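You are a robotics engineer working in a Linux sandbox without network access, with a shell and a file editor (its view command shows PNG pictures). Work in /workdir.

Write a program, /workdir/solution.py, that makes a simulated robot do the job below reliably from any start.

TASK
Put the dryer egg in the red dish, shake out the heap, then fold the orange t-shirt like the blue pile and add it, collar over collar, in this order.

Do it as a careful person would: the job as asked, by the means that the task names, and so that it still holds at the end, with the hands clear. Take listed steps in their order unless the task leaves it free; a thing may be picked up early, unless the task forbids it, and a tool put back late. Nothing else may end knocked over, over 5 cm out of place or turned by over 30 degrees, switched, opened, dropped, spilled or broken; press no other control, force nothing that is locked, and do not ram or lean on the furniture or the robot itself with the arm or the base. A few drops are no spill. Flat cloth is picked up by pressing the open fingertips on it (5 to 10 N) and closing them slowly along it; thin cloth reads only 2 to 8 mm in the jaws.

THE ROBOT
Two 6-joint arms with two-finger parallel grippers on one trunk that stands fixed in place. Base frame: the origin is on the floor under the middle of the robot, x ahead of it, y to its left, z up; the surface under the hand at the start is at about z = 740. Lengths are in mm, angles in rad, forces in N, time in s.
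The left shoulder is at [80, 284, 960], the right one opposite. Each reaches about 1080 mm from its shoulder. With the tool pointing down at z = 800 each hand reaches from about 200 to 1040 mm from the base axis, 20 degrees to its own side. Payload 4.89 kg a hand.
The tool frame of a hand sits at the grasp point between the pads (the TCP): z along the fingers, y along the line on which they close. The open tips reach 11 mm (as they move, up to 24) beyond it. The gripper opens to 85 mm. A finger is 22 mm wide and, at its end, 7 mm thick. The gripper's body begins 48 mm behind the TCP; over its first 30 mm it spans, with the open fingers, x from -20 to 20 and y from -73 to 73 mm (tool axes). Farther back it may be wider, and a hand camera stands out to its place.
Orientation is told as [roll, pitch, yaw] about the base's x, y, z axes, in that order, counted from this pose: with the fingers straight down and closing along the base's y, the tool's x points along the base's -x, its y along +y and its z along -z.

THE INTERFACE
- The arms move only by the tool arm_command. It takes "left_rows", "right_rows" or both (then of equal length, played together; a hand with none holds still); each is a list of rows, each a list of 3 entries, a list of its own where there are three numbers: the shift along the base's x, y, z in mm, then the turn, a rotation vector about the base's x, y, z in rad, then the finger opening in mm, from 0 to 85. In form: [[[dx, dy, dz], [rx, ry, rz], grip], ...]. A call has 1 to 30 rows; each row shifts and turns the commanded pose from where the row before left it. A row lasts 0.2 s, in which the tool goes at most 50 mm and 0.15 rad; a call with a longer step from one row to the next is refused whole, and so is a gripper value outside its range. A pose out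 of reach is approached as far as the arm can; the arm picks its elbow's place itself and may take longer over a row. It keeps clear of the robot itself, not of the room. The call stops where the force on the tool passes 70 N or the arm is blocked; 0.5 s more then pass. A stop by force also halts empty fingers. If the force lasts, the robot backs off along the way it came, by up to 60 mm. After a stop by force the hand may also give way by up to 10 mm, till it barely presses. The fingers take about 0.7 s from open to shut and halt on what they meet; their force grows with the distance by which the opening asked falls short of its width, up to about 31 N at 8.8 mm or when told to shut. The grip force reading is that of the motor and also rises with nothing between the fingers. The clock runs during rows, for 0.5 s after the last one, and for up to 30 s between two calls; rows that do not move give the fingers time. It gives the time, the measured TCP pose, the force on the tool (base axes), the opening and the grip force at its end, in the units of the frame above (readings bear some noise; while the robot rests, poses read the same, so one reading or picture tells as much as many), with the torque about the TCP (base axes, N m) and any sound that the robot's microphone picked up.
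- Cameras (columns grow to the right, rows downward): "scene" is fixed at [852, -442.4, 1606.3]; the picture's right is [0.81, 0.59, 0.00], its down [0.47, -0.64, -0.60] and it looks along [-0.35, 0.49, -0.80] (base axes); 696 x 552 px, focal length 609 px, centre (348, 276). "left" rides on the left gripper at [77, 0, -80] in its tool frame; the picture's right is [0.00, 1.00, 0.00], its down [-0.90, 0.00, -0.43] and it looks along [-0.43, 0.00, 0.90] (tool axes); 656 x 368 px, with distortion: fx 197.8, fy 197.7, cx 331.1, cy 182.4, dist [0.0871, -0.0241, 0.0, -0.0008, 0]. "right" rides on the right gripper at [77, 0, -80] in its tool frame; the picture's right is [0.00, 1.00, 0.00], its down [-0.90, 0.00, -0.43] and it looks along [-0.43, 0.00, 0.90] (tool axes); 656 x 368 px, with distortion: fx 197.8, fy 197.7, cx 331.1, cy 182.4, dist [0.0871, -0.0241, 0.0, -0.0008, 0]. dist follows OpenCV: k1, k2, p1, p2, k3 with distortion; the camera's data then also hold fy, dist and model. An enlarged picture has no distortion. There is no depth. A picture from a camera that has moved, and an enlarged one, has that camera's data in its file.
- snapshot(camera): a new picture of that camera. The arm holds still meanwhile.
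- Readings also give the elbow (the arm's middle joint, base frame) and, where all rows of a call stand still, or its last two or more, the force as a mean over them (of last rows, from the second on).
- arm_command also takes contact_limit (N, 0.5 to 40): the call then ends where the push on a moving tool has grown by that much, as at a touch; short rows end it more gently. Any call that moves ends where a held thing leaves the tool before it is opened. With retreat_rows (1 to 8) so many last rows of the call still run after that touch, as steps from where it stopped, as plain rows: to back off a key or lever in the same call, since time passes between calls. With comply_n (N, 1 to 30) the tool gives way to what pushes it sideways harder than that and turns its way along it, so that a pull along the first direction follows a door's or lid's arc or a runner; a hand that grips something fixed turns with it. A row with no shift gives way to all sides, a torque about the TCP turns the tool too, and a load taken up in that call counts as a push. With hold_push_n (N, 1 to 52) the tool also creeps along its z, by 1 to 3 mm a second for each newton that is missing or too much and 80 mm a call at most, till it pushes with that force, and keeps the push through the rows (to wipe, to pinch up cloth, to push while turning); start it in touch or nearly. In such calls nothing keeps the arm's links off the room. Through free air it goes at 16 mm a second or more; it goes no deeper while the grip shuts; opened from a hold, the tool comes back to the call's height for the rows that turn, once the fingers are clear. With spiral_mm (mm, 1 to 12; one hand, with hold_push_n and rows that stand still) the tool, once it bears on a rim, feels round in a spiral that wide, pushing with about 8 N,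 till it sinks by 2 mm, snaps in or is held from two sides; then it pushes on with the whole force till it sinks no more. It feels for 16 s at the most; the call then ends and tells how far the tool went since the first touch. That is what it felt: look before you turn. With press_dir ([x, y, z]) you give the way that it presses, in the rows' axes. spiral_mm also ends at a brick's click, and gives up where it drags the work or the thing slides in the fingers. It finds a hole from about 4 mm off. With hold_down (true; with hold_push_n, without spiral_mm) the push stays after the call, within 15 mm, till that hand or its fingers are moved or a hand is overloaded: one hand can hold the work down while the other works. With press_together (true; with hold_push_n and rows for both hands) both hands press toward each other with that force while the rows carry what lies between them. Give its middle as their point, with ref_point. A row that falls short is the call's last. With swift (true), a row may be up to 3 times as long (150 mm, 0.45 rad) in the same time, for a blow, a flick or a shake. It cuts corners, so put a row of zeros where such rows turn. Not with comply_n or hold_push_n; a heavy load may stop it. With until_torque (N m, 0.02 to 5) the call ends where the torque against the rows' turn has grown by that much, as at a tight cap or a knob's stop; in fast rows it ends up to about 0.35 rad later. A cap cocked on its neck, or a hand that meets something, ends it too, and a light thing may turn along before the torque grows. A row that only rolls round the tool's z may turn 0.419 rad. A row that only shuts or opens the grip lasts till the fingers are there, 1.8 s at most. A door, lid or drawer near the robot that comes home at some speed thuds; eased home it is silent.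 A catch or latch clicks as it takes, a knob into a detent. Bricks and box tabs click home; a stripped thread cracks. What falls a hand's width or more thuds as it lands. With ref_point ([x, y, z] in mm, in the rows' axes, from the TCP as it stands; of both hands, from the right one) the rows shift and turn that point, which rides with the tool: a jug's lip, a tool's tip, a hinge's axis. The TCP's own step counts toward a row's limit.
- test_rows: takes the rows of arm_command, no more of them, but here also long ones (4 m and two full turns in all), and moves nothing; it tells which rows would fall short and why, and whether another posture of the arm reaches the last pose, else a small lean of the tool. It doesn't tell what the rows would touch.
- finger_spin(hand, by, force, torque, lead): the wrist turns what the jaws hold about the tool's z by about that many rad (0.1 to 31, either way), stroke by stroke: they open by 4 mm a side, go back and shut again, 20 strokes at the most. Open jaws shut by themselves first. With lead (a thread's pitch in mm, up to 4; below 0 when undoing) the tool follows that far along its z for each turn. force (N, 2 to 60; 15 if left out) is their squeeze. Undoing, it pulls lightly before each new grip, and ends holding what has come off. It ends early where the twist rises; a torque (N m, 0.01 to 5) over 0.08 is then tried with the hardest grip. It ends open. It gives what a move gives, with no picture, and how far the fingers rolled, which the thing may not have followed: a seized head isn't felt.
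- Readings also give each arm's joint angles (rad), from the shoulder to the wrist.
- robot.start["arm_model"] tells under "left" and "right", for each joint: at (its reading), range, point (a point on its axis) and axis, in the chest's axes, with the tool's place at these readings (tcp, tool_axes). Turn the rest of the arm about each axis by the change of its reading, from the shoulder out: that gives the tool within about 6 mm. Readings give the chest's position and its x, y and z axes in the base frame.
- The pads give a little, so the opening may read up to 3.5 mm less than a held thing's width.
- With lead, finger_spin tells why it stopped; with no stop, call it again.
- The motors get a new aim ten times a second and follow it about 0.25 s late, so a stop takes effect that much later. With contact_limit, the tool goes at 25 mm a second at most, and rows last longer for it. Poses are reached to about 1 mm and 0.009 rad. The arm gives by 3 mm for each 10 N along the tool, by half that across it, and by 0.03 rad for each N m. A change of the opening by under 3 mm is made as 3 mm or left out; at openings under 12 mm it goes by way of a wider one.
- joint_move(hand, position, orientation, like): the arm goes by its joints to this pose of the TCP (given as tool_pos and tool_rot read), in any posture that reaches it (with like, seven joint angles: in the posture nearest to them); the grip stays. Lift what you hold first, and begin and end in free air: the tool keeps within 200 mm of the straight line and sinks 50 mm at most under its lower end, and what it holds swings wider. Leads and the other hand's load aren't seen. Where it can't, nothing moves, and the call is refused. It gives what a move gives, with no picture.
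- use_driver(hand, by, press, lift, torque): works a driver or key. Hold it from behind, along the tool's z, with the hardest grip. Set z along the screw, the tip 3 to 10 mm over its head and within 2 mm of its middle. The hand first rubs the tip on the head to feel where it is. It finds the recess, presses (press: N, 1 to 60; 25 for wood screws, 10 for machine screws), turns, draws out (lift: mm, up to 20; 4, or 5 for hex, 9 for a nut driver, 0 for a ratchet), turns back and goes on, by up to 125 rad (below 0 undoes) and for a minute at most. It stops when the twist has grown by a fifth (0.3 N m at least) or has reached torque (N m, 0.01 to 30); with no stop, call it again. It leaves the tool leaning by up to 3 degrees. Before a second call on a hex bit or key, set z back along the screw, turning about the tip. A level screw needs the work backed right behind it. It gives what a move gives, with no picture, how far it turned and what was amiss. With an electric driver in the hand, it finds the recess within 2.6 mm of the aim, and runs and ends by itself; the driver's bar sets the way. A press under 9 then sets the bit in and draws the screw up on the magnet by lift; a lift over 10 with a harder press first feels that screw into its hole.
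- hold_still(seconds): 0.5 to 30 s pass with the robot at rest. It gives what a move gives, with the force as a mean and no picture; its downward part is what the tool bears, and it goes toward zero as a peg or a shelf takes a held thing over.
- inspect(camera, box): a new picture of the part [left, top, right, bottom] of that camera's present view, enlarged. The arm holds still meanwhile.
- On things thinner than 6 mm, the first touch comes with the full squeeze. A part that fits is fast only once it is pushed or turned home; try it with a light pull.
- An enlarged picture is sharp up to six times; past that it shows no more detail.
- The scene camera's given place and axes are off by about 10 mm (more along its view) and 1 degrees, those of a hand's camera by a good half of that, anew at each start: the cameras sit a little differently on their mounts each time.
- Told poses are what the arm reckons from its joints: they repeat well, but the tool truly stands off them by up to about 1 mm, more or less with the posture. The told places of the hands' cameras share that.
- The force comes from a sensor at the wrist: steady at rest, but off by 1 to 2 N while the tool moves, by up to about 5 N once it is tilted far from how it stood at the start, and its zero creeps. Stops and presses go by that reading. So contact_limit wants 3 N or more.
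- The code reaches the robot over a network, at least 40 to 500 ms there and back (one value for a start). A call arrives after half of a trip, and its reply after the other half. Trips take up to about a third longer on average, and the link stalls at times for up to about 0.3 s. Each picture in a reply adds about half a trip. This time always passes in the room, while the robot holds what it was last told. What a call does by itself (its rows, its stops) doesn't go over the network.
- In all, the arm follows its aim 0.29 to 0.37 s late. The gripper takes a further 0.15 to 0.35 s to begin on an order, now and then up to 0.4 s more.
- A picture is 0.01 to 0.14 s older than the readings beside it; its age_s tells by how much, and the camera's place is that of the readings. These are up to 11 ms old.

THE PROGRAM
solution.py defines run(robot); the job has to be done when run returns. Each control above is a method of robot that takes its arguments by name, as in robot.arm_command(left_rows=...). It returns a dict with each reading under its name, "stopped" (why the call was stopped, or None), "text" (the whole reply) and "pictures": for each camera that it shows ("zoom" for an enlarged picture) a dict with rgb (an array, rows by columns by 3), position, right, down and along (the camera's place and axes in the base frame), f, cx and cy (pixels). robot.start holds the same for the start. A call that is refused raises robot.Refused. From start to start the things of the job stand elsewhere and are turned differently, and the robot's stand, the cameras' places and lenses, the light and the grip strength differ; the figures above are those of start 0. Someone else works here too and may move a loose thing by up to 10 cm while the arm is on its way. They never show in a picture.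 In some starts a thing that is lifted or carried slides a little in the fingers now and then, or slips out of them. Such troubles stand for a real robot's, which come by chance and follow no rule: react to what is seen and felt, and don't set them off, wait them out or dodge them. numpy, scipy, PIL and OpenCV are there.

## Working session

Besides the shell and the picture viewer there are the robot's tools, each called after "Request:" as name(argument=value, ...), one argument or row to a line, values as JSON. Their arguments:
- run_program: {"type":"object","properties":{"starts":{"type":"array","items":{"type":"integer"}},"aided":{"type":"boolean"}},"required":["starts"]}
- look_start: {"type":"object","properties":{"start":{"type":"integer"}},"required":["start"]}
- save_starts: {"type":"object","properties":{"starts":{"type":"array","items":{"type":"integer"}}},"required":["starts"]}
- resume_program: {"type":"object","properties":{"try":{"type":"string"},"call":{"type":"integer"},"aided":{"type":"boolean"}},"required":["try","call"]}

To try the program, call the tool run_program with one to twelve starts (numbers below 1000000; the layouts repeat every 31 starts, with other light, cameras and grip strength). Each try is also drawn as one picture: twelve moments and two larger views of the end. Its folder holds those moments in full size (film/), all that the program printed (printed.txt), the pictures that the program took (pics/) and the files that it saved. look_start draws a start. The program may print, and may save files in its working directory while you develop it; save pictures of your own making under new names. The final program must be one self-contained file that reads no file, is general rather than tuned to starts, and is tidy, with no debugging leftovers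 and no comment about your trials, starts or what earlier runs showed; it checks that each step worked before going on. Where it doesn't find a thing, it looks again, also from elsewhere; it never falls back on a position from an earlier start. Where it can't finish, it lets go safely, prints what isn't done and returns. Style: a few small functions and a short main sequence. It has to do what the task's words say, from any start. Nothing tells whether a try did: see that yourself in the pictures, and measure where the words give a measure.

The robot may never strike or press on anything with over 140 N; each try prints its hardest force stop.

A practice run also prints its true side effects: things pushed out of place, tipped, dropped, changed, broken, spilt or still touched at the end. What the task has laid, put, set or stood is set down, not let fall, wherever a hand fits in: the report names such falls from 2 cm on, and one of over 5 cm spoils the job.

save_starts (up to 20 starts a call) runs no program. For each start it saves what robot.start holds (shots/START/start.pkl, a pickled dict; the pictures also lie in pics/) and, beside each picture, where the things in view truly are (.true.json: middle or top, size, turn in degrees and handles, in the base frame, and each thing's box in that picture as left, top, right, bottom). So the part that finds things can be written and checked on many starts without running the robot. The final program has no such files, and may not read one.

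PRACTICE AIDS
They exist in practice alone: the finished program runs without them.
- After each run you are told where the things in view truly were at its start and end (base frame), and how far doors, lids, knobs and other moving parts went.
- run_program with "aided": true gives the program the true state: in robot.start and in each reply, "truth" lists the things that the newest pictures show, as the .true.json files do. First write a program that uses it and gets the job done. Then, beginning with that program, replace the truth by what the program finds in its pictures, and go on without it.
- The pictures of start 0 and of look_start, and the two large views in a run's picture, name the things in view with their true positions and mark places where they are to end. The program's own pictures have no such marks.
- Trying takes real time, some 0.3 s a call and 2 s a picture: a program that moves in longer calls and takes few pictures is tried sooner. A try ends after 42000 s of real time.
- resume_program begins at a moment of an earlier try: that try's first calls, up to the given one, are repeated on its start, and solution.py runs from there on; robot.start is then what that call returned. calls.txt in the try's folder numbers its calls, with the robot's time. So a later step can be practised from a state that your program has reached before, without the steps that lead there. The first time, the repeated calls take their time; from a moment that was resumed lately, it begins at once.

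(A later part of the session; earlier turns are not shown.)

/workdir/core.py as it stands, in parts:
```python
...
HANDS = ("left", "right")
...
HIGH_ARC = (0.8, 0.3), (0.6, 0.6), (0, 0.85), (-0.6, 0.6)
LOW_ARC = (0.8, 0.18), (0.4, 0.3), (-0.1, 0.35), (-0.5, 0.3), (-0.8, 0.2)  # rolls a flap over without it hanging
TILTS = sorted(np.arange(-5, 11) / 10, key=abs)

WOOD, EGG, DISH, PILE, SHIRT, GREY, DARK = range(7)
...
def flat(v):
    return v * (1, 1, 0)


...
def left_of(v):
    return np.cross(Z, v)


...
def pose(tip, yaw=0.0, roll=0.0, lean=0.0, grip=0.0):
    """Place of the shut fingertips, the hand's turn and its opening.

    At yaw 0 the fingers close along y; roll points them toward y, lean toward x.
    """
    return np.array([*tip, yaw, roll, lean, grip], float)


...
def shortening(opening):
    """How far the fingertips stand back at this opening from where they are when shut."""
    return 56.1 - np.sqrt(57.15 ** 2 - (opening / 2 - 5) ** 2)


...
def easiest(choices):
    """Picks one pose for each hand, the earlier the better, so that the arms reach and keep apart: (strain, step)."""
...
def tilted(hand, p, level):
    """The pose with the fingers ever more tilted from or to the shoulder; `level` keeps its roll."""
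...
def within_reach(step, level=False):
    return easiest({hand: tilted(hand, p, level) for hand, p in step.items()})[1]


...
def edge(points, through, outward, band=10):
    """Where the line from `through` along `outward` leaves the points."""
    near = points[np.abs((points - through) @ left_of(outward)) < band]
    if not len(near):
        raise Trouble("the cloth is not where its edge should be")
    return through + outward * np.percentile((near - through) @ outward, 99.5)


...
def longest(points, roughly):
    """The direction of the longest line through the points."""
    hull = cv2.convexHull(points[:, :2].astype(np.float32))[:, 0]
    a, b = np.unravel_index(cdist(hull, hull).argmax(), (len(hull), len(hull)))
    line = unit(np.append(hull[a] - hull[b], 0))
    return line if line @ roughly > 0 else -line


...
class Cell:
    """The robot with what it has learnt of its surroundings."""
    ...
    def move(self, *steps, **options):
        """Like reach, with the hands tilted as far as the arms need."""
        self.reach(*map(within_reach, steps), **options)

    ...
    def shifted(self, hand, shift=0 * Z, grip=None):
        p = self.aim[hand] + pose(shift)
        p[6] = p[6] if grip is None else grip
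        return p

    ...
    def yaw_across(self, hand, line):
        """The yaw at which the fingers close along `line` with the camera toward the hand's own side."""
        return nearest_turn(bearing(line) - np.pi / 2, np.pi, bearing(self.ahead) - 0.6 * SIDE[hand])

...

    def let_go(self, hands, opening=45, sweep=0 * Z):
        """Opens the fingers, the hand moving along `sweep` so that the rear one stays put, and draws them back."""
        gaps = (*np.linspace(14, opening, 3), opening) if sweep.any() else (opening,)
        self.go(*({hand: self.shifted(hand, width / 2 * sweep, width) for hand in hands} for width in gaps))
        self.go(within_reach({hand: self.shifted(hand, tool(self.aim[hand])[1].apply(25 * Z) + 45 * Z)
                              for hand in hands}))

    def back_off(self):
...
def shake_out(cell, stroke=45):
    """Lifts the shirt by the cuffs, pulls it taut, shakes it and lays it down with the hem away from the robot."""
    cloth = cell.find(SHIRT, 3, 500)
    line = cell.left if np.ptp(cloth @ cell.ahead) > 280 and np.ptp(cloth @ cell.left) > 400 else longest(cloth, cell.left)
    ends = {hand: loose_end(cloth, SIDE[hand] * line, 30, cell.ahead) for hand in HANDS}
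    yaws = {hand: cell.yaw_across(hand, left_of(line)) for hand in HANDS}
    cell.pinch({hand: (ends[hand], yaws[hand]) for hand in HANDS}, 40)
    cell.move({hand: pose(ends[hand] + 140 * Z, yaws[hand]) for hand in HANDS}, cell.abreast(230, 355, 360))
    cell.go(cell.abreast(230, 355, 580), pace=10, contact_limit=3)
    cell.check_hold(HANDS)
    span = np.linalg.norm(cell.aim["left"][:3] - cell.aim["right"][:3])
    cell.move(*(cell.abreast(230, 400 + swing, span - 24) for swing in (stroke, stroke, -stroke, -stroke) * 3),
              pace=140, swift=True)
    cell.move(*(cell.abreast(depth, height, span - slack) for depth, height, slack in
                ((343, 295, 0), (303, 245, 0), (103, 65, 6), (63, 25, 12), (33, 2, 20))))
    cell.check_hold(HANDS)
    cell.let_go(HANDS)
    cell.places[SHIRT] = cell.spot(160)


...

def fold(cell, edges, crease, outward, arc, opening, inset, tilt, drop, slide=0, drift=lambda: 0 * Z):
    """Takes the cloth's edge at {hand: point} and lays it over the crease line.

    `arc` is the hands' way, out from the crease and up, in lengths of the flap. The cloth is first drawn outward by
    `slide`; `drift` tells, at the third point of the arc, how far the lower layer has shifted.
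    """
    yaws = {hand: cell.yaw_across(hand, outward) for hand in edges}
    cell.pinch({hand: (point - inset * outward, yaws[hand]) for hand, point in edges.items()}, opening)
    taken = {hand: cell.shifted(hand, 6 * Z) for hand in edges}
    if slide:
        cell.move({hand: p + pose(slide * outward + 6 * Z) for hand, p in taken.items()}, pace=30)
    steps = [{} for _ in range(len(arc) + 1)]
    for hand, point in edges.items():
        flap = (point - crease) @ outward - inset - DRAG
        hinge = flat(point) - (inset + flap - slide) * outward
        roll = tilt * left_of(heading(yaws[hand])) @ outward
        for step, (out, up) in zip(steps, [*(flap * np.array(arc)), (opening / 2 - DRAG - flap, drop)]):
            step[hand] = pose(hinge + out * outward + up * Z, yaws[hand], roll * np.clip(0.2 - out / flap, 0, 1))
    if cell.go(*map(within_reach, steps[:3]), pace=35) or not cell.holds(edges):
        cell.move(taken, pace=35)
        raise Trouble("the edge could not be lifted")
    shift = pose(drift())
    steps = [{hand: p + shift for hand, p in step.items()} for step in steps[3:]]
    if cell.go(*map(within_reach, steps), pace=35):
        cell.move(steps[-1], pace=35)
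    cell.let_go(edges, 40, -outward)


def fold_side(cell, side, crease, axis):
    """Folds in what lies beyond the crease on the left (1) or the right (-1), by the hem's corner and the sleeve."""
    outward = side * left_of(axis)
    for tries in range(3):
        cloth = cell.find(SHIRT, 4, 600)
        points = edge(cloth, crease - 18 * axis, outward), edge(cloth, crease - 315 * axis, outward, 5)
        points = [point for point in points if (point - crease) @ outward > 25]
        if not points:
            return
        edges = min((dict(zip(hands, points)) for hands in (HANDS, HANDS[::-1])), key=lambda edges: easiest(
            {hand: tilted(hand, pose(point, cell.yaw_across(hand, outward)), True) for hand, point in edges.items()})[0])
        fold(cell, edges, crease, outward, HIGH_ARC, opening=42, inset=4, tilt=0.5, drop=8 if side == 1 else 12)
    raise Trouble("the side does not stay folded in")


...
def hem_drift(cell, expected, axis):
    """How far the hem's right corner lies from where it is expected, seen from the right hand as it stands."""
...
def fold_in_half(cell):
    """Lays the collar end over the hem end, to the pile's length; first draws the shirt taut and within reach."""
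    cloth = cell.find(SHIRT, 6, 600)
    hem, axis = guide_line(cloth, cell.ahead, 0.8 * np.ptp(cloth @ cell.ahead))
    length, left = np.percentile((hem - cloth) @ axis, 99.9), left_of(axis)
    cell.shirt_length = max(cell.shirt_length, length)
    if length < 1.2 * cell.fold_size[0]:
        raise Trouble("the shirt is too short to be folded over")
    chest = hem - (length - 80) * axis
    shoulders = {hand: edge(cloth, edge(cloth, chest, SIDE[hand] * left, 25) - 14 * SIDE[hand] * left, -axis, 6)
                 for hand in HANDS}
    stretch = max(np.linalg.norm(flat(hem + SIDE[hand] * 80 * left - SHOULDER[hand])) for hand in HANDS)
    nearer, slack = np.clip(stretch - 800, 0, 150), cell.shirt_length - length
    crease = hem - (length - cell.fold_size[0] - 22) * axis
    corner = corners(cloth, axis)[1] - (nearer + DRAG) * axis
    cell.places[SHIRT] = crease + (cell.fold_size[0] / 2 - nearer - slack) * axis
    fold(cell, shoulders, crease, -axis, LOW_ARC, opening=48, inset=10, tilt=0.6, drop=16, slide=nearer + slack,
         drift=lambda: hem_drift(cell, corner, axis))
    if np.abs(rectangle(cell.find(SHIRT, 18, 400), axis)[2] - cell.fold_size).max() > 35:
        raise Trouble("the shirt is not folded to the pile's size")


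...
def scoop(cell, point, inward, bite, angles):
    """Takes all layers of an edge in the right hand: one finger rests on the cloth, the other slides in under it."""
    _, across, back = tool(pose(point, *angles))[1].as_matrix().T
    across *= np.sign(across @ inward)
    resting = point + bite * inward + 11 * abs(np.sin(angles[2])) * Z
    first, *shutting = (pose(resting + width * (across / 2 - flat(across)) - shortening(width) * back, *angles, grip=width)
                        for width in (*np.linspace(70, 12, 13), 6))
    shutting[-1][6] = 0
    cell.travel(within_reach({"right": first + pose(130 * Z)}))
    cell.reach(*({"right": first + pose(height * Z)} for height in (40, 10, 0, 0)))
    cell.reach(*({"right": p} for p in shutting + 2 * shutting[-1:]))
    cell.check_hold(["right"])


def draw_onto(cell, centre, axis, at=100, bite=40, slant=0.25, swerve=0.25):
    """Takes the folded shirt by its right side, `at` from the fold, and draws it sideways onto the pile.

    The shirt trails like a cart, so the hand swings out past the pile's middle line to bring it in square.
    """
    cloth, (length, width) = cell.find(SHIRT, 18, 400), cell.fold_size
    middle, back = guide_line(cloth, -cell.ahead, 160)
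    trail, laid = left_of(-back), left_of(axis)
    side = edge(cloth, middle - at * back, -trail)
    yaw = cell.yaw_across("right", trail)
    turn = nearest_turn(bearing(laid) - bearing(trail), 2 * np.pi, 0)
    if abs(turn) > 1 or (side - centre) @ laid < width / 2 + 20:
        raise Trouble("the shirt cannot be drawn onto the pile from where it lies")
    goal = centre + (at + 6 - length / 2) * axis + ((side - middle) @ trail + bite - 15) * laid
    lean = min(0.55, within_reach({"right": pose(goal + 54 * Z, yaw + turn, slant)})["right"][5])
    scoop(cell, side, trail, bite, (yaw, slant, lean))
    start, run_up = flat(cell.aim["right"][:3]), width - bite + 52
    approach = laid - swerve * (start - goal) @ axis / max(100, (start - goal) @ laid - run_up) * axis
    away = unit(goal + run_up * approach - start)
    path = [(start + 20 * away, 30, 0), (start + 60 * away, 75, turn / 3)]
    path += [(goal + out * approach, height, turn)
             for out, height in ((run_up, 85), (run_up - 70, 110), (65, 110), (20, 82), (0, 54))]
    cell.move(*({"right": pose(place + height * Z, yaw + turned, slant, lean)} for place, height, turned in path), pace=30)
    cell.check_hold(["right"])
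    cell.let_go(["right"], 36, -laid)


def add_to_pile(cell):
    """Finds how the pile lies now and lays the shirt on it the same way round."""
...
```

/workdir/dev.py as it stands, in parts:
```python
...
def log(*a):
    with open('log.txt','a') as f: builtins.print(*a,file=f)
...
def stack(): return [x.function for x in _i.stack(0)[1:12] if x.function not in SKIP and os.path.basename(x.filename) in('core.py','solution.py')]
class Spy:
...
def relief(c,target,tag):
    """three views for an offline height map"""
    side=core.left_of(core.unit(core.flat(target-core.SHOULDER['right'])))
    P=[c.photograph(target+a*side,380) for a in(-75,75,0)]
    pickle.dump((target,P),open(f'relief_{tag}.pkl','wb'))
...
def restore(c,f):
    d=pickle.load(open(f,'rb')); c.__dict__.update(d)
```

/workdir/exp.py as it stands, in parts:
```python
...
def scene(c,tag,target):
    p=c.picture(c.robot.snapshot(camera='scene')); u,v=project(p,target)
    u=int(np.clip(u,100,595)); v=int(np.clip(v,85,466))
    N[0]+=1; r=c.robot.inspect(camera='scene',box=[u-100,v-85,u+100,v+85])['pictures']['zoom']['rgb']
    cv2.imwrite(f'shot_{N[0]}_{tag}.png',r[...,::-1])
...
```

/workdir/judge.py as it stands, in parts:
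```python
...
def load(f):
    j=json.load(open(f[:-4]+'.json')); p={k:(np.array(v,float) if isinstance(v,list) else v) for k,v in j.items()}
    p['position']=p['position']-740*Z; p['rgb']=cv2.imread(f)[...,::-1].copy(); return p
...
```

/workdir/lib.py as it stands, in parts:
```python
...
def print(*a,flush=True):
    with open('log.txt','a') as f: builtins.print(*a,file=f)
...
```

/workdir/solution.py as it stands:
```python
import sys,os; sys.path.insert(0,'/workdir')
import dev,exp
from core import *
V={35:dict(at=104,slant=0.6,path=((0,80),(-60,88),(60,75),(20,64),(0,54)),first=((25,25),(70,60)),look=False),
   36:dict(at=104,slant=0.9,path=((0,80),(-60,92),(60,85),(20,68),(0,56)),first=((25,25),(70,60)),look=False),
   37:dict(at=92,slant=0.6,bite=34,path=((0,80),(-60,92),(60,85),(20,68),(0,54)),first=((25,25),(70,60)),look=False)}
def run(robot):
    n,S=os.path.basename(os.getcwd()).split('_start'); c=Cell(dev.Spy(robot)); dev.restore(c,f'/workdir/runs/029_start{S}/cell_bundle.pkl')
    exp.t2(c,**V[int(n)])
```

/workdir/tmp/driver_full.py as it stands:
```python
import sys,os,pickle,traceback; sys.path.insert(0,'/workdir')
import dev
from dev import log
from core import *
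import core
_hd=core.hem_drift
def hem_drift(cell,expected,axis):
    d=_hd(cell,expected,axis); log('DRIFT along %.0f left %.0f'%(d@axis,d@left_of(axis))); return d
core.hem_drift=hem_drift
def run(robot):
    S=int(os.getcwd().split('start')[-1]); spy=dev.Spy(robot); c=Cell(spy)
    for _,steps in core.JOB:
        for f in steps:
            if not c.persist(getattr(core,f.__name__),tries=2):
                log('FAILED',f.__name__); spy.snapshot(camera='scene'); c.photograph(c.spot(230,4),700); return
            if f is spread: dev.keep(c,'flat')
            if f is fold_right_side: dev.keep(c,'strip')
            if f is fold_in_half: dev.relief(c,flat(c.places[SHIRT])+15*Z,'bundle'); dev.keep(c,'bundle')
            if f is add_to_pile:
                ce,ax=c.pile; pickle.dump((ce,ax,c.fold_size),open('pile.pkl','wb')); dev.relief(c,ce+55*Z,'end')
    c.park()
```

View /workdir/tmp/v.png

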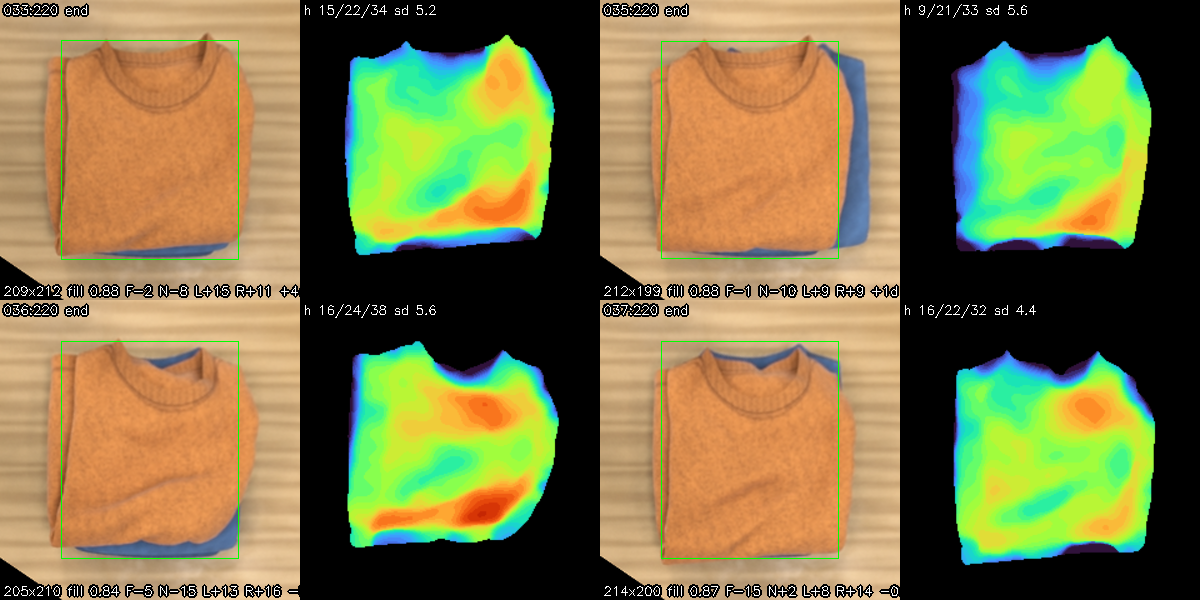

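```bash
cd /workdir && python - <<'EOF'
import glob,re,pickle,numpy as np
L=pickle.load(open('tmp/layouts.pkl','rb')); out=[]
for r in sorted(glob.glob('runs/01[5-9]_*')+glob.glob('runs/02[09]_*')):
    S=int(r.split('start')[1])
    try: T=open(r+'/log.txt').read().split('\n')
    except: continue
    l=[x for x in T if re.match(r'\d+ \[\S+\] put_egg_in_dish',x) and re.search(r' w[45]\d\.',x)]
    if not l: continue
    p=np.array(re.search(r'R\[([^]]*)\]',l[0]).group(1).split(),float); d=np.linalg.norm(p[:2]-np.array(L[S%31]['egg'][:2]))
    w=[re.search(r' w([\d.]+)',x).group(1) for x in T if re.match(r'\d+ \[\S+\] (put_egg_in_dish|set_egg)',x) and re.search(r' w[0-4]?\d\.',x)]
    out.append(f"{S}:{d:.0f}/{len(l)}")
print(' '.join(out))
EOF
python - <<'EOF'
s=open('/workdir/core.py').read()
def rep(a,b):
    global s
    assert s.count(a)==1,(s.count(a),a); s=s.replace(a,b)
rep('at=100, bite=40, slant=0.25, swerve=0.25','at=102, bite=40, slant=0.4, swerve=0.25')
rep('((run_up, 85), (run_up - 70, 110), (65, 110), (20, 82), (0, 54))','((run_up, 90), (run_up - 70, 115), (45, 115), (12, 85), (0, 54))')
rep('drift=lambda: hem_drift(cell, corner, axis))','drift=lambda: hem_drift(cell, corner, axis) + LAG * left)')
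rep('TILTS = sorted','LAG = 8  # how far the lower half falls behind when the folded shirt is drawn to the right\nTILTS = sorted')
rep('''    line = cell.left if np.ptp(cloth @ cell.ahead) > 280 and np.ptp(cloth @ cell.left) > 400 else longest(cloth, cell.left)
''','''    lies_open = np.ptp(cloth @ cell.ahead) > 280 and np.ptp(cloth @ cell.left) > 400
    line = cell.left if lies_open else longest(cloth, cell.left)
''')
rep('''    outward = side * left_of(axis)
    for tries in range(3):
''','''    outward = side * left_of(axis)

    def strain(edges):
        return easiest({hand: tilted(hand, pose(point, cell.yaw_across(hand, outward)), True)
                        for hand, point in edges.items()})[0]

    for tries in range(3):
''')
i=s.index('        edges = min((dict(zip'); j=s.index('        fold(cell, edges, crease, outward, HIGH_ARC')
s=s[:i]+'        edges = min((dict(zip(hands, points)) for hands in (HANDS, HANDS[::-1])), key=strain)\n'+s[j:]
rep('''    first, *shutting = (pose(resting + width * (across / 2 - flat(across)) - shortening(width) * back, *angles, grip=width)
                        for width in (*np.linspace(70, 12, 13), 6))
''','''    first, *shutting = (pose(resting + gap * (across / 2 - flat(across)) - shortening(gap) * back, *angles, grip=gap)
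                        for gap in (*np.linspace(70, 12, 13), 6))
'''.replace('gap','span'))
rep('''    cell.move(*({"right": pose(place + height * Z, yaw + turned, slant, lean)} for place, height, turned in path), pace=30)
''','''    cell.move(*({"right": pose(place + height * Z, yaw + turned, slant, lean)} for place, height, turned in path),
              pace=30)
''')
open('/workdir/core.py','w').write(s)
EOF
awk 'length>120' core.py; cp tmp/driver_full.py solution.py; echo 1 4 16 | xargs -P 2 -n 1 python mock.py 2>&1 | cut -c1-150; cp core.py solution.py
```

```text
31:1/3 32:4/3 33:8/3 34:4/3 40:9/3 42:9/3 44:7/3 45:2/3 50:8/3 57:8/3 58:4/3 60:6/3 100:6/3 102:3/3 107:7/3 111:4/3 115:10/3 119:1/3 120:8/3 123:12/3 93:4/3 94:2/3 95:11/3 96:2/3 125:4/1 127:4/1 128:9/1 130:6/1 131:4/1 132:11/1 138:7/1 140:5/1 142:2/1 146:4/1 148:4/1 150:11/1 155:9/1 157:5/1 159:8/1 161:5/1 163:3/1 164:7/1 165:11/1 166:7/1 168:1/1 171:2/1 174:6/1 180:4/1 186:5/1 187:1/1 188:10/1 189:4/1 190:6/1 194:3/1 200:5/1 204:11/1 205:1/1 213:5/1 214:7/1 218:1/1 217:9/1 220:4/1 221:6/1 224:3/1 225:10/1 232:6/1 233:8/1 239:4/1 241:8/1 243:4/1 244:1/1 247:10/1
4 (L4) ok 98 calls 213 s
   call 64 travel<pinch<fold<<lambda><fold_side: spare [-10, 175] gap 53 q6 1.64 lean 0.00 ends [[320, -287, 894], [618, -211, 894]]
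1 (L1) ok 99 calls 213 s
   call 13 travel<photograph<calibrate<persist: spare [34, -1] gap 397 q6 1.78 lean 0.00 ends [[330, 580, 1064], [877, -229, 1094]]
   call 17 travel<photograph<calibrate<persist: spare [34, -5] gap 433 q6 1.78 lean 0.00 ends [[330, 580, 1064], [893, -316, 1099]]
   call 81 let_go<fold<<lambda><fold_in_half<persist: spare [293, 0] gap 87 q6 1.68 lean 0.00 ends [[580, 388, 776], [680, 266, 780]]
   call 92 draw_onto<add_to_pile<persist: spare [-2] gap 270 q6 0.27 lean 0.00 ends [[1098, -210, 811]]
   call 93 let_go<draw_onto<add_to_pile<persist: spare [-11] gap 452 q6 0.28 lean 0.00 ends [[1109, -225, 811]]
   call 94 let_go<draw_onto<add_to_pile<persist: spare [2] gap 452 q6 0.30 lean 0.00 ends [[1093, -239, 867]]
16 (L16) ok 99 calls 218 s
   call 55 press_down<pinch<fold<<lambda>: spare [79, 95] gap 35 q6 0.72 lean 0.58 ends [[959, 182, 765], [657, 260, 765]]
   call 56 pinch<fold<<lambda><fold_side: spare [79, 95] gap 37 q6 0.72 lean 0.58 ends [[959, 182, 765], [657, 260, 765]]
```

```bash
cd /workdir && python - <<'EOF'
s=open('/workdir/core.py').read()
def rep(a,b):
    global s
    assert s.count(a)==1,(s.count(a),a); s=s.replace(a,b)
rep('''    scoop(cell, side, trail, bite, (yaw, slant, lean))
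''','''    slant -= 0.3 * lean
    scoop(cell, side, trail, bite, (yaw, slant, lean))
''')
open('/workdir/core.py','w').write(s)
EOF
cp tmp/driver_full.py solution.py; python mock.py 1 2>&1 | cut -c1-150; cp core.py solution.py; cp core.py tmp/sol_038.py
```

```text
1 (L1) ok 99 calls 212 s
   call 13 travel<photograph<calibrate<persist: spare [34, -1] gap 397 q6 1.78 lean 0.00 ends [[330, 580, 1064], [877, -229, 1094]]
   call 17 travel<photograph<calibrate<persist: spare [34, -5] gap 433 q6 1.78 lean 0.00 ends [[330, 580, 1064], [893, -316, 1099]]
   call 81 let_go<fold<<lambda><fold_in_half<persist: spare [293, 0] gap 87 q6 1.68 lean 0.00 ends [[580, 388, 776], [680, 266, 780]]
   call 93 let_go<draw_onto<add_to_pile<persist: spare [-3] gap 452 q6 0.40 lean 0.00 ends [[1108, -223, 811]]
```

Request:
run_program(
  starts=[403,406,407,411,413,414,415,417,419,423,424,426],
  aided=false,
)

```text
start 403: the program ran to its end; ended at 295 s after 138 calls; force stops 0; side effects: none; picture: runs/038_start403/film.png
truly, at the start (base frame, mm): dryer egg middle [572.0, -144.0, 761.0], turned 155.0 degrees; egg dish top [585.0, -289.0, 745.0], turned -80.0 degrees; orange t-shirt middle [723.0, 395.0, 771.0], its own corners (two of the hem, then the upper outer ends) [[697.0, 374.0, 748.0], [723.0, 375.0, 741.0], [805.0, 330.0, 741.0], [667.0, 481.0, 742.0]], the middle of its top edge [760.0, 424.0, 742.0], 21% lying open; red dish middle [585.0, -289.0, 755.0], turned -80.0 degrees; folded blue t-shirt middle [796.0, -290.0, 771.0], turned -88.0 degrees; folded blue t-shirt middle [794.0, -286.0, 750.0], turned -90.0 degrees
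truly, at the end (base frame, mm): dryer egg middle [587.0, -288.0, 766.0], turned 137.0 degrees; egg dish top [585.0, -289.0, 745.0], turned -80.0 degrees; orange t-shirt middle [784.0, -298.0, 795.0], its own corners (two of the hem, then the upper outer ends) [[870.0, -256.0, 791.0], [864.0, -297.0, 790.0], [835.0, -246.0, 790.0], [811.0, -349.0, 794.0]], the middle of its top edge [894.0, -289.0, 784.0], 25% lying open

start 406: the program ran to its end; ended at 277 s after 135 calls; force stops 0; side effects: none; picture: runs/038_start406/film.png
truly, at the start (base frame, mm): dryer egg middle [341.0, -550.0, 761.0], turned 143.0 degrees; egg dish top [319.0, -754.0, 745.0], turned -91.0 degrees; orange t-shirt middle [510.0, -157.0, 771.0], its own corners (two of the hem, then the upper outer ends) [[482.0, -175.0, 748.0], [508.0, -176.0, 741.0], [586.0, -228.0, 741.0], [462.0, -66.0, 742.0]], the middle of its top edge [549.0, -131.0, 742.0], 21% lying open; red dish middle [319.0, -754.0, 755.0], turned -91.0 degrees
truly, at the end (base frame, mm): dryer egg middle [318.0, -748.0, 766.0], turned 119.0 degrees; egg dish top [319.0, -754.0, 745.0], turned -91.0 degrees; orange t-shirt middle [535.0, -785.0, 795.0], its own corners (two of the hem, then the upper outer ends) [[627.0, -753.0, 796.0], [623.0, -809.0, 791.0], [550.0, -723.0, 791.0], [559.0, -849.0, 798.0]], the middle of its top edge [643.0, -775.0, 787.0], 25% lying open; red dish middle [319.0, -754.0, 755.0], turned -91.0 degrees; folded blue t-shirt middle [551.0, -780.0, 771.0], turned -92.0 degrees; folded blue t-shirt middle [549.0, -779.0, 750.0], turned -95.0 degrees

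start 407: the program ran to its end; ended at 261 s after 132 calls; force stops 0; side effects: none; picture: runs/038_start407/film.png
truly, at the start (base frame, mm): dryer egg middle [304.0, -554.0, 761.0], turned 175.0 degrees; egg dish top [281.0, -708.0, 745.0], turned -93.0 degrees; orange t-shirt middle [483.0, -93.0, 770.0], its own corners (two of the hem, then the upper outer ends) [[451.0, -105.0, 748.0], [477.0, -112.0, 741.0], [542.0, -179.0, 741.0], [454.0, 6.0, 742.0]], the middle of its top edge [526.0, -76.0, 742.0], 22% lying open; red dish middle [281.0, -708.0, 755.0], turned -93.0 degrees
truly, at the end (base frame, mm): dryer egg middle [274.0, -704.0, 766.0], turned -152.0 degrees; egg dish top [281.0, -708.0, 745.0], turned -93.0 degrees; orange t-shirt middle [515.0, -718.0, 795.0], its own corners (two of the hem, then the upper outer ends) [[612.0, -722.0, 793.0], [585.0, -780.0, 783.0], [538.0, -685.0, 799.0], [510.0, -764.0, 803.0]], the middle of its top edge [612.0, -750.0, 785.0], 26% lying open; red dish middle [281.0, -708.0, 755.0], turned -93.0 degrees; folded blue t-shirt middle [521.0, -728.0, 771.0], turned -109.0 degrees; folded blue t-shirt middle [519.0, -721.0, 750.0], turned -112.0 degrees

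start 411: the program ran to its end; ended at 276 s after 137 calls; force stops 0; side effects: none; picture: runs/038_start411/film.png
truly, at the start (base frame, mm): dryer egg middle [589.0, -144.0, 761.0], turned -167.0 degrees; egg dish top [600.0, -318.0, 745.0], turned -91.0 degrees; orange t-shirt middle [712.0, 365.0, 771.0], its own corners (two of the hem, then the upper outer ends) [[682.0, 350.0, 748.0], [708.0, 347.0, 741.0], [781.0, 287.0, 741.0], [673.0, 461.0, 742.0]], the middle of its top edge [753.0, 388.0, 742.0], 22% lying open; red dish middle [600.0, -318.0, 755.0], turned -91.0 degrees; folded blue t-shirt middle [822.0, -296.0, 771.0], turned -109.0 degrees; folded blue t-shirt middle [820.0, -291.0, 750.0], turned -111.0 degrees
truly, at the end (base frame, mm): dryer egg middle [595.0, -316.0, 766.0], turned -147.0 degrees; egg dish top [600.0, -318.0, 745.0], turned -91.0 degrees; orange t-shirt middle [821.0, -291.0, 795.0], its own corners (two of the hem, then the upper outer ends) [[921.0, -288.0, 792.0], [891.0, -352.0, 791.0], [866.0, -260.0, 795.0], [821.0, -339.0, 795.0]], the middle of its top edge [918.0, -329.0, 787.0], 26% lying open

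start 413: the program ran to its end; ended at 273 s after 131 calls; force stops 0; side effects: none; picture: runs/038_start413/film.png
truly, at the start (base frame, mm): dryer egg middle [485.0, -125.0, 761.0], turned 151.0 degrees; egg dish top [507.0, -287.0, 745.0], turned -87.0 degrees; orange t-shirt middle [612.0, 286.0, 771.0], its own corners (two of the hem, then the upper outer ends) [[580.0, 276.0, 748.0], [605.0, 268.0, 741.0], [667.0, 198.0, 741.0], [588.0, 387.0, 742.0]], the middle of its top edge [656.0, 302.0, 742.0], 21% lying open; red dish middle [507.0, -287.0, 755.0], turned -87.0 degrees; folded blue t-shirt middle [723.0, -285.0, 771.0], turned -83.0 degrees; folded blue t-shirt middle [724.0, -278.0, 750.0], turned -86.0 degrees
truly, at the end (base frame, mm): dryer egg middle [516.0, -290.0, 766.0], turned 128.0 degrees; egg dish top [507.0, -287.0, 745.0], turned -87.0 degrees; orange t-shirt middle [703.0, -286.0, 796.0], its own corners (two of the hem, then the upper outer ends) [[784.0, -239.0, 790.0], [788.0, -300.0, 790.0], [683.0, -277.0, 787.0], [720.0, -332.0, 795.0]], the middle of its top edge [809.0, -277.0, 796.0], 26% lying open

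start 414: the program ran to its end; ended at 267 s after 132 calls; force stops 0; side effects: none; picture: runs/038_start414/film.png
truly, at the start (base frame, mm): dryer egg middle [419.0, -83.0, 761.0], turned 163.0 degrees; egg dish top [442.0, -302.0, 745.0], turned -77.0 degrees; orange t-shirt middle [575.0, 263.0, 770.0], its own corners (two of the hem, then the upper outer ends) [[542.0, 265.0, 748.0], [562.0, 249.0, 741.0], [594.0, 161.0, 741.0], [591.0, 365.0, 742.0]], the middle of its top edge [622.0, 261.0, 742.0], 21% lying open; red dish middle [442.0, -302.0, 755.0], turned -77.0 degrees; folded blue t-shirt middle [667.0, -305.0, 771.0], turned -78.0 degrees; folded blue t-shirt middle [666.0, -296.0, 750.0], turned -81.0 degrees
truly, at the end (base frame, mm): dryer egg middle [442.0, -298.0, 766.0], turned 139.0 degrees; egg dish top [442.0, -302.0, 745.0], turned -77.0 degrees; orange t-shirt middle [651.0, -305.0, 795.0], its own corners (two of the hem, then the upper outer ends) [[738.0, -245.0, 791.0], [748.0, -304.0, 793.0], [641.0, -262.0, 790.0], [688.0, -358.0, 795.0]], the middle of its top edge [751.0, -278.0, 790.0], 25% lying open; red dish middle [442.0, -302.0, 755.0], turned -77.0 degrees

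start 415: the program ran to its end; ended at 276 s after 131 calls; force stops 0; side effects: none; picture: runs/038_start415/film.png
truly, at the start (base frame, mm): dryer egg middle [414.0, -89.0, 761.0], turned 178.0 degrees; egg dish top [431.0, -332.0, 745.0], turned -74.0 degrees; orange t-shirt middle [550.0, 349.0, 770.0], its own corners (two of the hem, then the upper outer ends) [[516.0, 344.0, 748.0], [540.0, 332.0, 741.0], [591.0, 254.0, 741.0], [541.0, 452.0, 742.0]], the middle of its top edge [596.0, 358.0, 742.0], 21% lying open; folded blue t-shirt middle [668.0, -313.0, 771.0], turned -91.0 degrees; folded blue t-shirt middle [666.0, -312.0, 750.0], turned -94.0 degrees; red dish middle [431.0, -332.0, 755.0], turned -74.0 degrees
truly, at the end (base frame, mm): dryer egg middle [434.0, -330.0, 766.0], turned 144.0 degrees; egg dish top [431.0, -332.0, 745.0], turned -74.0 degrees; orange t-shirt middle [653.0, -318.0, 795.0], its own corners (two of the hem, then the upper outer ends) [[755.0, -285.0, 791.0], [749.0, -336.0, 792.0], [646.0, -276.0, 791.0], [674.0, -359.0, 794.0]], the middle of its top edge [759.0, -312.0, 790.0], 25% lying open; red dish middle [431.0, -332.0, 755.0], turned -74.0 degrees

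start 417: the program ran to its end; ended at 268 s after 132 calls; force stops 0; side effects: none; picture: runs/038_start417/film.png
truly, at the start (base frame, mm): dryer egg middle [413.0, -97.0, 761.0], turned -168.0 degrees; egg dish top [382.0, -339.0, 745.0], turned -79.0 degrees; orange t-shirt middle [525.0, 356.0, 771.0], its own corners (two of the hem, then the upper outer ends) [[500.0, 333.0, 748.0], [527.0, 337.0, 741.0], [612.0, 298.0, 741.0], [463.0, 438.0, 742.0]], the middle of its top edge [560.0, 388.0, 742.0], 21% lying open; folded blue t-shirt middle [609.0, -322.0, 771.0], turned -100.0 degrees; folded blue t-shirt middle [607.0, -323.0, 750.0], turned -102.0 degrees; red dish middle [382.0, -339.0, 755.0], turned -79.0 degrees
truly, at the end (base frame, mm): dryer egg middle [372.0, -337.0, 766.0], turned -136.0 degrees; egg dish top [382.0, -339.0, 745.0], turned -79.0 degrees; orange t-shirt middle [594.0, -316.0, 795.0], its own corners (two of the hem, then the upper outer ends) [[699.0, -289.0, 791.0], [677.0, -353.0, 788.0], [596.0, -284.0, 793.0], [608.0, -378.0, 795.0]], the middle of its top edge [695.0, -320.0, 790.0], 25% lying open; red dish middle [382.0, -339.0, 755.0], turned -79.0 degrees

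start 419: the program ran to its end; ended at 294 s after 133 calls; force stops 0; side effects: none; picture: runs/038_start419/film.png
truly, at the start (base frame, mm): dryer egg middle [556.0, -88.0, 761.0], turned 172.0 degrees; egg dish top [619.0, -312.0, 745.0], turned -87.0 degrees; orange t-shirt middle [802.0, 325.0, 770.0], its own corners (two of the hem, then the upper outer ends) [[769.0, 318.0, 748.0], [793.0, 308.0, 741.0], [848.0, 232.0, 741.0], [788.0, 428.0, 742.0]], the middle of its top edge [847.0, 336.0, 742.0], 21% lying open; red dish middle [619.0, -312.0, 755.0], turned -87.0 degrees; folded blue t-shirt middle [825.0, -322.0, 771.0], turned -87.0 degrees; folded blue t-shirt middle [825.0, -317.0, 750.0], turned -90.0 degrees
truly, at the end (base frame, mm): dryer egg middle [632.0, -315.0, 766.0], turned 135.0 degrees; egg dish top [619.0, -312.0, 745.0], turned -87.0 degrees; orange t-shirt middle [809.0, -323.0, 795.0], its own corners (two of the hem, then the upper outer ends) [[915.0, -299.0, 798.0], [912.0, -353.0, 792.0], [831.0, -276.0, 795.0], [804.0, -367.0, 795.0]], the middle of its top edge [900.0, -303.0, 797.0], 26% lying open

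start 423: the program ran to its end; ended at 279 s after 131 calls; force stops 0; side effects: none; picture: runs/038_start423/film.png
truly, at the start (base frame, mm): dryer egg middle [461.0, -55.0, 761.0], turned 166.0 degrees; egg dish top [490.0, -281.0, 745.0], turned -84.0 degrees; orange t-shirt middle [696.0, 413.0, 771.0], its own corners (two of the hem, then the upper outer ends) [[664.0, 401.0, 748.0], [690.0, 395.0, 741.0], [756.0, 328.0, 741.0], [667.0, 513.0, 742.0]], the middle of its top edge [740.0, 431.0, 742.0], 21% lying open; folded blue t-shirt middle [704.0, -270.0, 771.0], turned -87.0 degrees; folded blue t-shirt middle [703.0, -266.0, 750.0], turned -90.0 degrees; red dish middle [490.0, -281.0, 755.0], turned -84.0 degrees
truly, at the end (base frame, mm): dryer egg middle [495.0, -280.0, 766.0], turned 137.0 degrees; egg dish top [490.0, -281.0, 745.0], turned -84.0 degrees; orange t-shirt middle [689.0, -267.0, 794.0], its own corners (two of the hem, then the upper outer ends) [[798.0, -230.0, 793.0], [791.0, -297.0, 791.0], [705.0, -234.0, 788.0], [695.0, -295.0, 798.0]], the middle of its top edge [782.0, -248.0, 788.0], 26% lying open

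start 424: the program ran to its end; ended at 268 s after 132 calls; force stops 0; side effects: none; picture: runs/038_start424/film.png
truly, at the start (base frame, mm): dryer egg middle [444.0, -198.0, 761.0], turned 180.0 degrees; egg dish top [432.0, -337.0, 745.0], turned -101.0 degrees; orange t-shirt middle [659.0, 303.0, 771.0], its own corners (two of the hem, then the upper outer ends) [[629.0, 288.0, 748.0], [656.0, 285.0, 741.0], [729.0, 226.0, 741.0], [619.0, 399.0, 742.0]], the middle of its top edge [700.0, 326.0, 742.0], 21% lying open; red dish middle [432.0, -337.0, 755.0], turned -101.0 degrees; folded blue t-shirt middle [666.0, -356.0, 771.0], turned -97.0 degrees; folded blue t-shirt middle [664.0, -359.0, 750.0], turned -100.0 degrees
truly, at the end (base frame, mm): dryer egg middle [432.0, -336.0, 766.0], turned -154.0 degrees; egg dish top [432.0, -337.0, 745.0], turned -101.0 degrees; orange t-shirt middle [655.0, -349.0, 794.0], its own corners (two of the hem, then the upper outer ends) [[752.0, -328.0, 796.0], [740.0, -387.0, 790.0], [703.0, -299.0, 791.0], [657.0, -404.0, 794.0]], the middle of its top edge [761.0, -354.0, 788.0], 26% lying open; red dish middle [432.0, -337.0, 755.0], turned -101.0 degrees

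start 426: the program ran to its end; ended at 283 s after 137 calls; force stops 0; side effects: none; picture: runs/038_start426/film.png
truly, at the start (base frame, mm): dryer egg middle [419.0, -21.0, 761.0], turned 165.0 degrees; egg dish top [426.0, -204.0, 745.0], turned -96.0 degrees; orange t-shirt middle [655.0, 466.0, 771.0], its own corners (two of the hem, then the upper outer ends) [[623.0, 456.0, 748.0], [648.0, 448.0, 741.0], [710.0, 378.0, 741.0], [632.0, 567.0, 742.0]], the middle of its top edge [699.0, 481.0, 742.0], 21% lying open; folded blue t-shirt middle [669.0, -216.0, 771.0], turned -101.0 degrees; folded blue t-shirt middle [667.0, -216.0, 750.0], turned -104.0 degrees; red dish middle [426.0, -204.0, 755.0], turned -96.0 degrees
truly, at the end (base frame, mm): dryer egg middle [429.0, -203.0, 766.0], turned 121.0 degrees; egg dish top [426.0, -204.0, 745.0], turned -96.0 degrees; orange t-shirt middle [653.0, -220.0, 796.0], its own corners (two of the hem, then the upper outer ends) [[759.0, -210.0, 792.0], [743.0, -249.0, 793.0], [645.0, -194.0, 786.0], [659.0, -270.0, 794.0]], the middle of its top edge [753.0, -232.0, 789.0], 25% lying open
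```

```bash
cd /workdir && python judge.py '038_*' 300 6 b
```

```text
038_start403 pile 218x177 +6x+7 +3d fill 0.88 F+0 N+0 L-4 R+7 stick [12, 3, 1, 6] 
038_start406 pile 225x184 +4x-0 +4d fill 0.91 F-6 N+4 L-5 R+10 stick [13, 2, 1, 3] 
038_start407 pile 221x179 -3x+11 +0d fill 0.89 F-1 N-9 L+11 R-4 stick [12, 1, 2, 1] 
038_start411 pile 221x180 -5x+16 -1d fill 0.87 F+2 N-19 L+12 R+1 stick [13, 6, 1, 1] 
038_start413 pile 214x174 -10x+12 -0d fill 0.92 F-19 N+1 L+8 R+1 stick [7, 2, 1, 2] 
038_start414 pile 220x179 +0x+2 +6d fill 0.89 F-3 N+4 L+4 R-3 stick [13, 3, 1, 4] 
038_start415 pile 217x174 +3x+9 +8d fill 0.87 F-2 N+3 L-0 R+6 stick [12, 1, 1, 8] 
038_start417 pile 217x178 +1x+5 +5d fill 0.88 F-7 N+6 L+7 R-4 stick [12, 2, 2, 5] 
038_start419 pile 221x179 -10x+15 -3d fill 0.90 F-10 N-4 L+2 R+9 stick [3, 2, 6, 4] 
038_start423 pile 218x177 -8x+9 -1d fill 0.92 F-7 N-6 L+5 R+1 stick [6, 3, 4, 1] 
038_start424 pile 220x179 -0x+9 +3d fill 0.88 F-2 N-1 L+7 R-5 stick [12, 4, 1, 6] 
038_start426 pile 221x180 -11x+1 +2d fill 0.94 F-14 N-3 L-9 R+8 stick [4, 3, 1, 1] 
```

View /workdir/tmp/v.png

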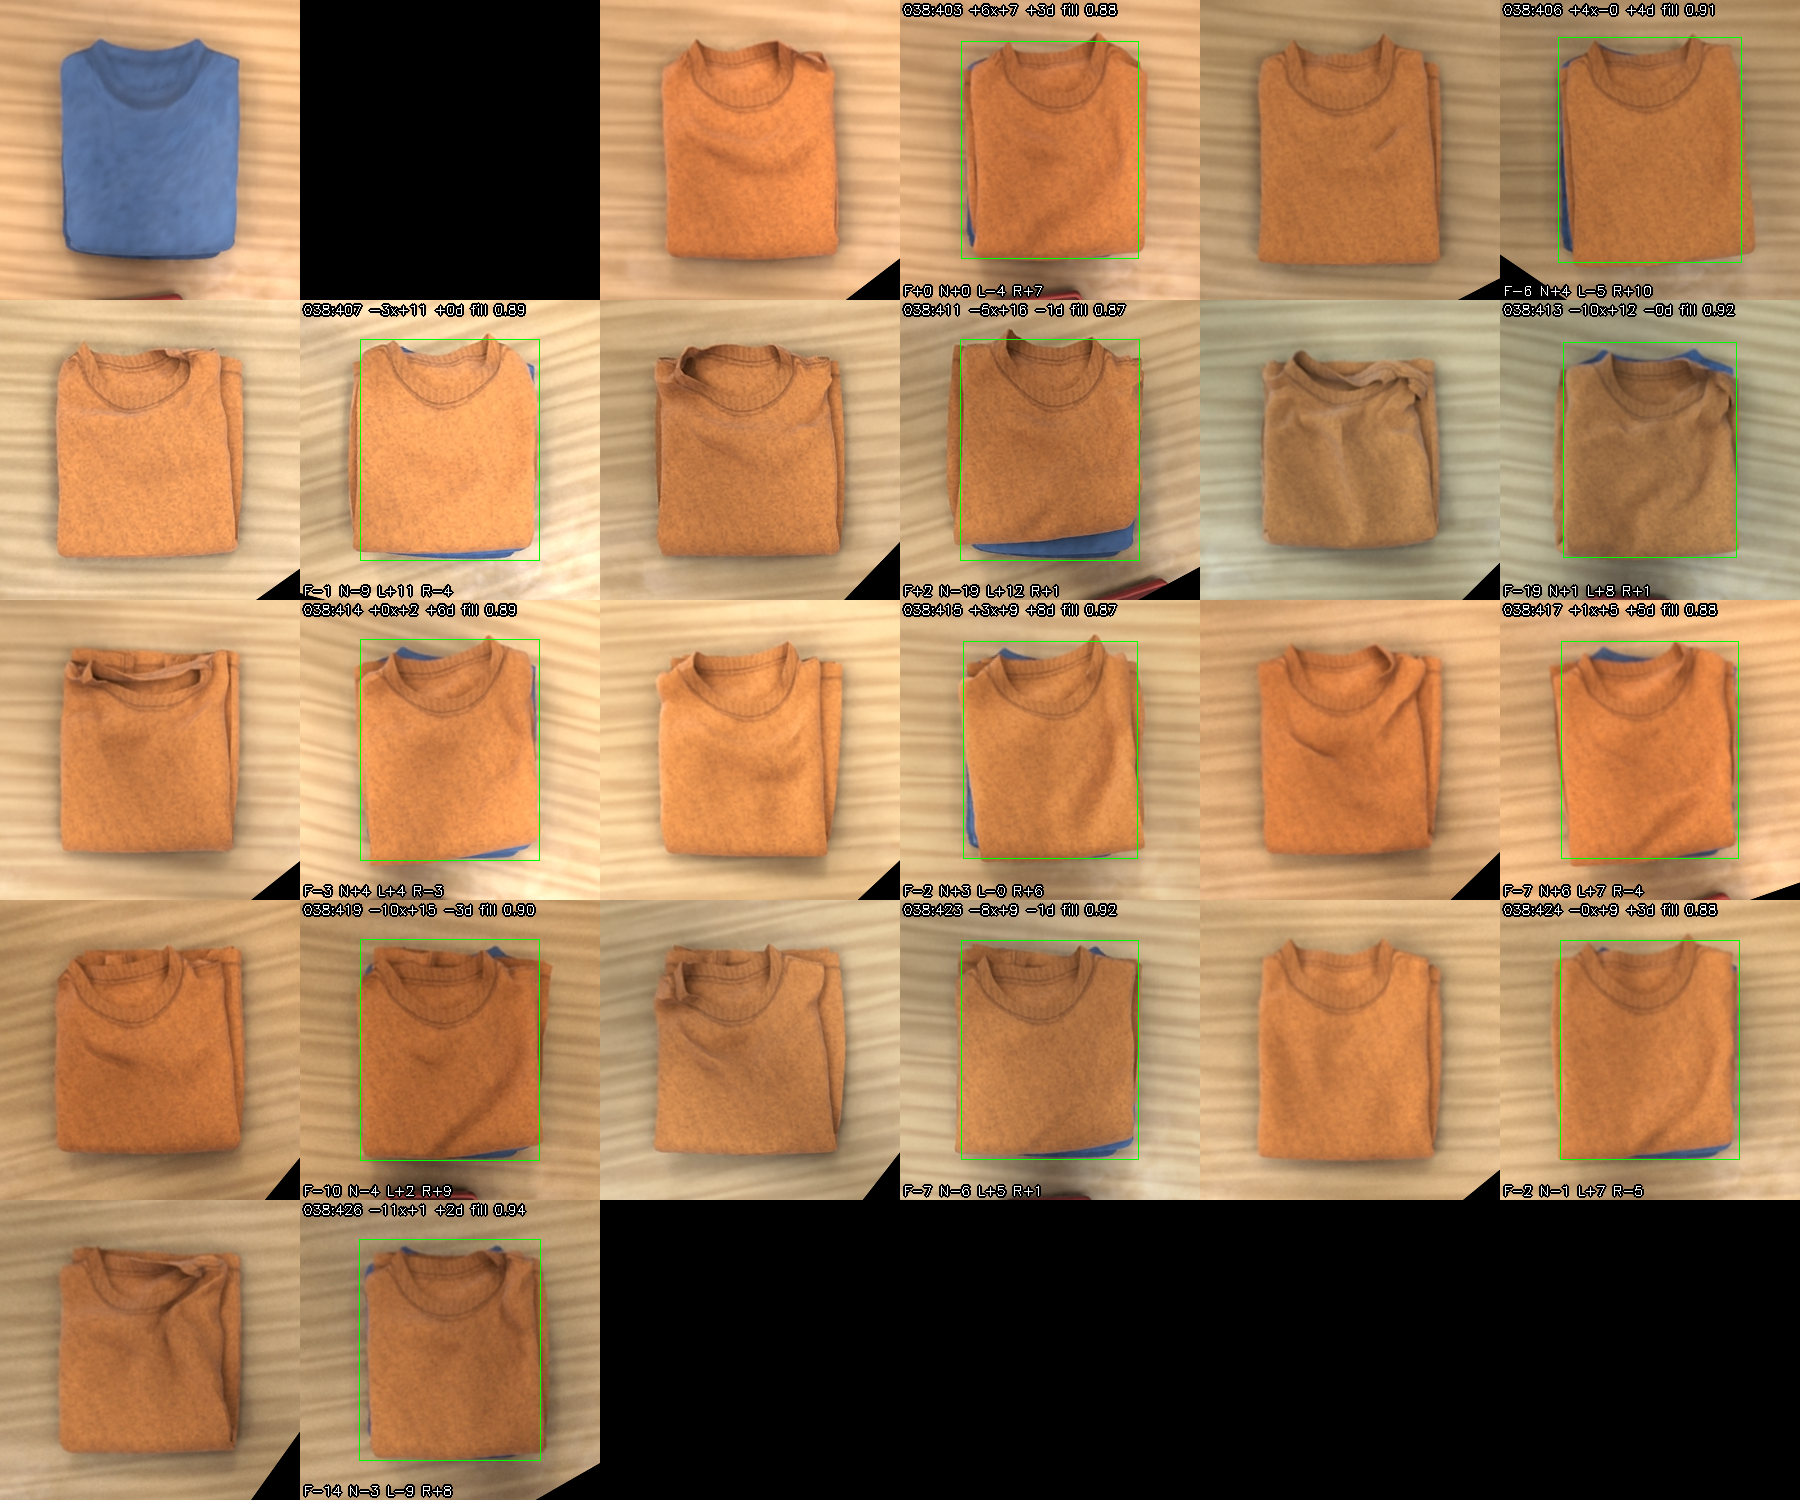

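```bash
cd /workdir && python - <<'EOF'
s=open('/workdir/core.py').read()
def rep(a,b):
    global s
    assert s.count(a)==1,(s.count(a),a); s=s.replace(a,b)
rep('''    def let_go(self, hands, opening=45, sweep=0 * Z):
        """Opens the fingers, the hand moving along `sweep` so that the rear one stays put, and draws them back."""
''','''    def let_go(self, hands, opening=45, sweep=0 * Z, brush=0):
        """Opens the fingers, the hand moving along `sweep` so that the rear one stays put, and draws them back.

        With `brush`, they first stroke on that far, which uncurls the cloth's edge.
        """
''')
rep('''for hand in hands} for width in gaps))
''','''for hand in hands} for width in gaps))
        if brush:
            self.go(within_reach({hand: self.shifted(hand, brush * (sweep + Z / 4)) for hand in hands}), pace=12)
''')
rep('drop, slide=0, drift=lambda: 0 * Z):','drop, slide=0, brush=0, drift=lambda: 0 * Z):')
rep('cell.let_go(edges, 40, -outward)','cell.let_go(edges, 40, -outward, brush)')
rep('''slide=nearer + slack,
         drift=''','''slide=nearer + slack,
         brush=35, drift=''')
rep('at=102, bite=40, slant=0.4, swerve=0.25','at=98, bite=40, slant=0.45, swerve=0.15')
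rep('approach = laid - swerve * (start - goal) @ axis / max(100, (start - goal) @ laid - run_up) * axis',
    'approach = laid + (0.05 - swerve * (start - goal) @ axis / max(100, (start - goal) @ laid - run_up)) * axis')
rep('slant -= 0.3 * lean','slant -= 0.4 * lean')
open('/workdir/core.py','w').write(s)
EOF
cat > solution.py <<'EOF'
import sys,os,pickle; sys.path.insert(0,'/workdir')
import dev,exp,core
from core import *
V={39:dict(opening=60,inset=12,brush=0),40:dict(opening=60,inset=12,brush=35),41:dict()}
def run(robot):
    n,S=os.path.basename(os.getcwd()).split('_start'); c=Cell(dev.Spy(robot)); dev.restore(c,f'/workdir/runs/029_start{S}/cell_strip.pkl')
    f=core.fold; core.fold=lambda *a,**k:f(*a,**{**k,**V[int(n)]})
    g=c.go
    def go(*s,**k):
        r=g(*s,**k)
        if 'let_go' in dev.stack() and 'fold' in dev.stack(): exp.scene(c,'rel',flat(c.aim['left'][:3]+c.aim['right'][:3])/2+25*Z)
        return r
    c.go=go
    fold_in_half(c); dev.relief(c,flat(c.places[SHIRT])+15*Z,'bundle')
    if int(n)==41:
        add_to_pile(c); ce,ax=c.pile; pickle.dump((ce,ax,c.fold_size),open('pile.pkl','wb')); dev.relief(c,ce+55*Z,'end')
EOF
```

```text
(no output)
```

Request:
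resume_program(
  try="029_start220",
  call=105,
  aided=true,
)

```text
start 220: the program ran to its end; ended at 228 s after 23 calls; force stops 0; side effects: none; picture: runs/039_start220/film.png
truly, at the start (base frame, mm): dryer egg middle [341.0, -550.0, 761.0], turned 143.0 degrees; egg dish top [319.0, -754.0, 745.0], turned -91.0 degrees; orange t-shirt middle [510.0, -157.0, 771.0], its own corners (two of the hem, then the upper outer ends) [[482.0, -176.0, 748.0], [508.0, -177.0, 741.0], [586.0, -229.0, 741.0], [462.0, -66.0, 742.0]], the middle of its top edge [549.0, -131.0, 742.0], 21% lying open; folded blue t-shirt middle [551.0, -780.0, 771.0], turned -92.0 degrees; folded blue t-shirt middle [549.0, -779.0, 750.0], turned -95.0 degrees; red dish middle [319.0, -754.0, 755.0], turned -91.0 degrees
truly, at the end (base frame, mm): dryer egg middle [322.0, -755.0, 766.0], turned 125.0 degrees; egg dish top [319.0, -754.0, 745.0], turned -91.0 degrees; orange t-shirt middle [622.0, -104.0, 754.0], its own corners (two of the hem, then the upper outer ends) [[708.0, -67.0, 757.0], [706.0, -138.0, 747.0], [628.0, -86.0, 744.0], [658.0, -151.0, 754.0]], the middle of its top edge [723.0, -96.0, 755.0], 26% lying open
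```

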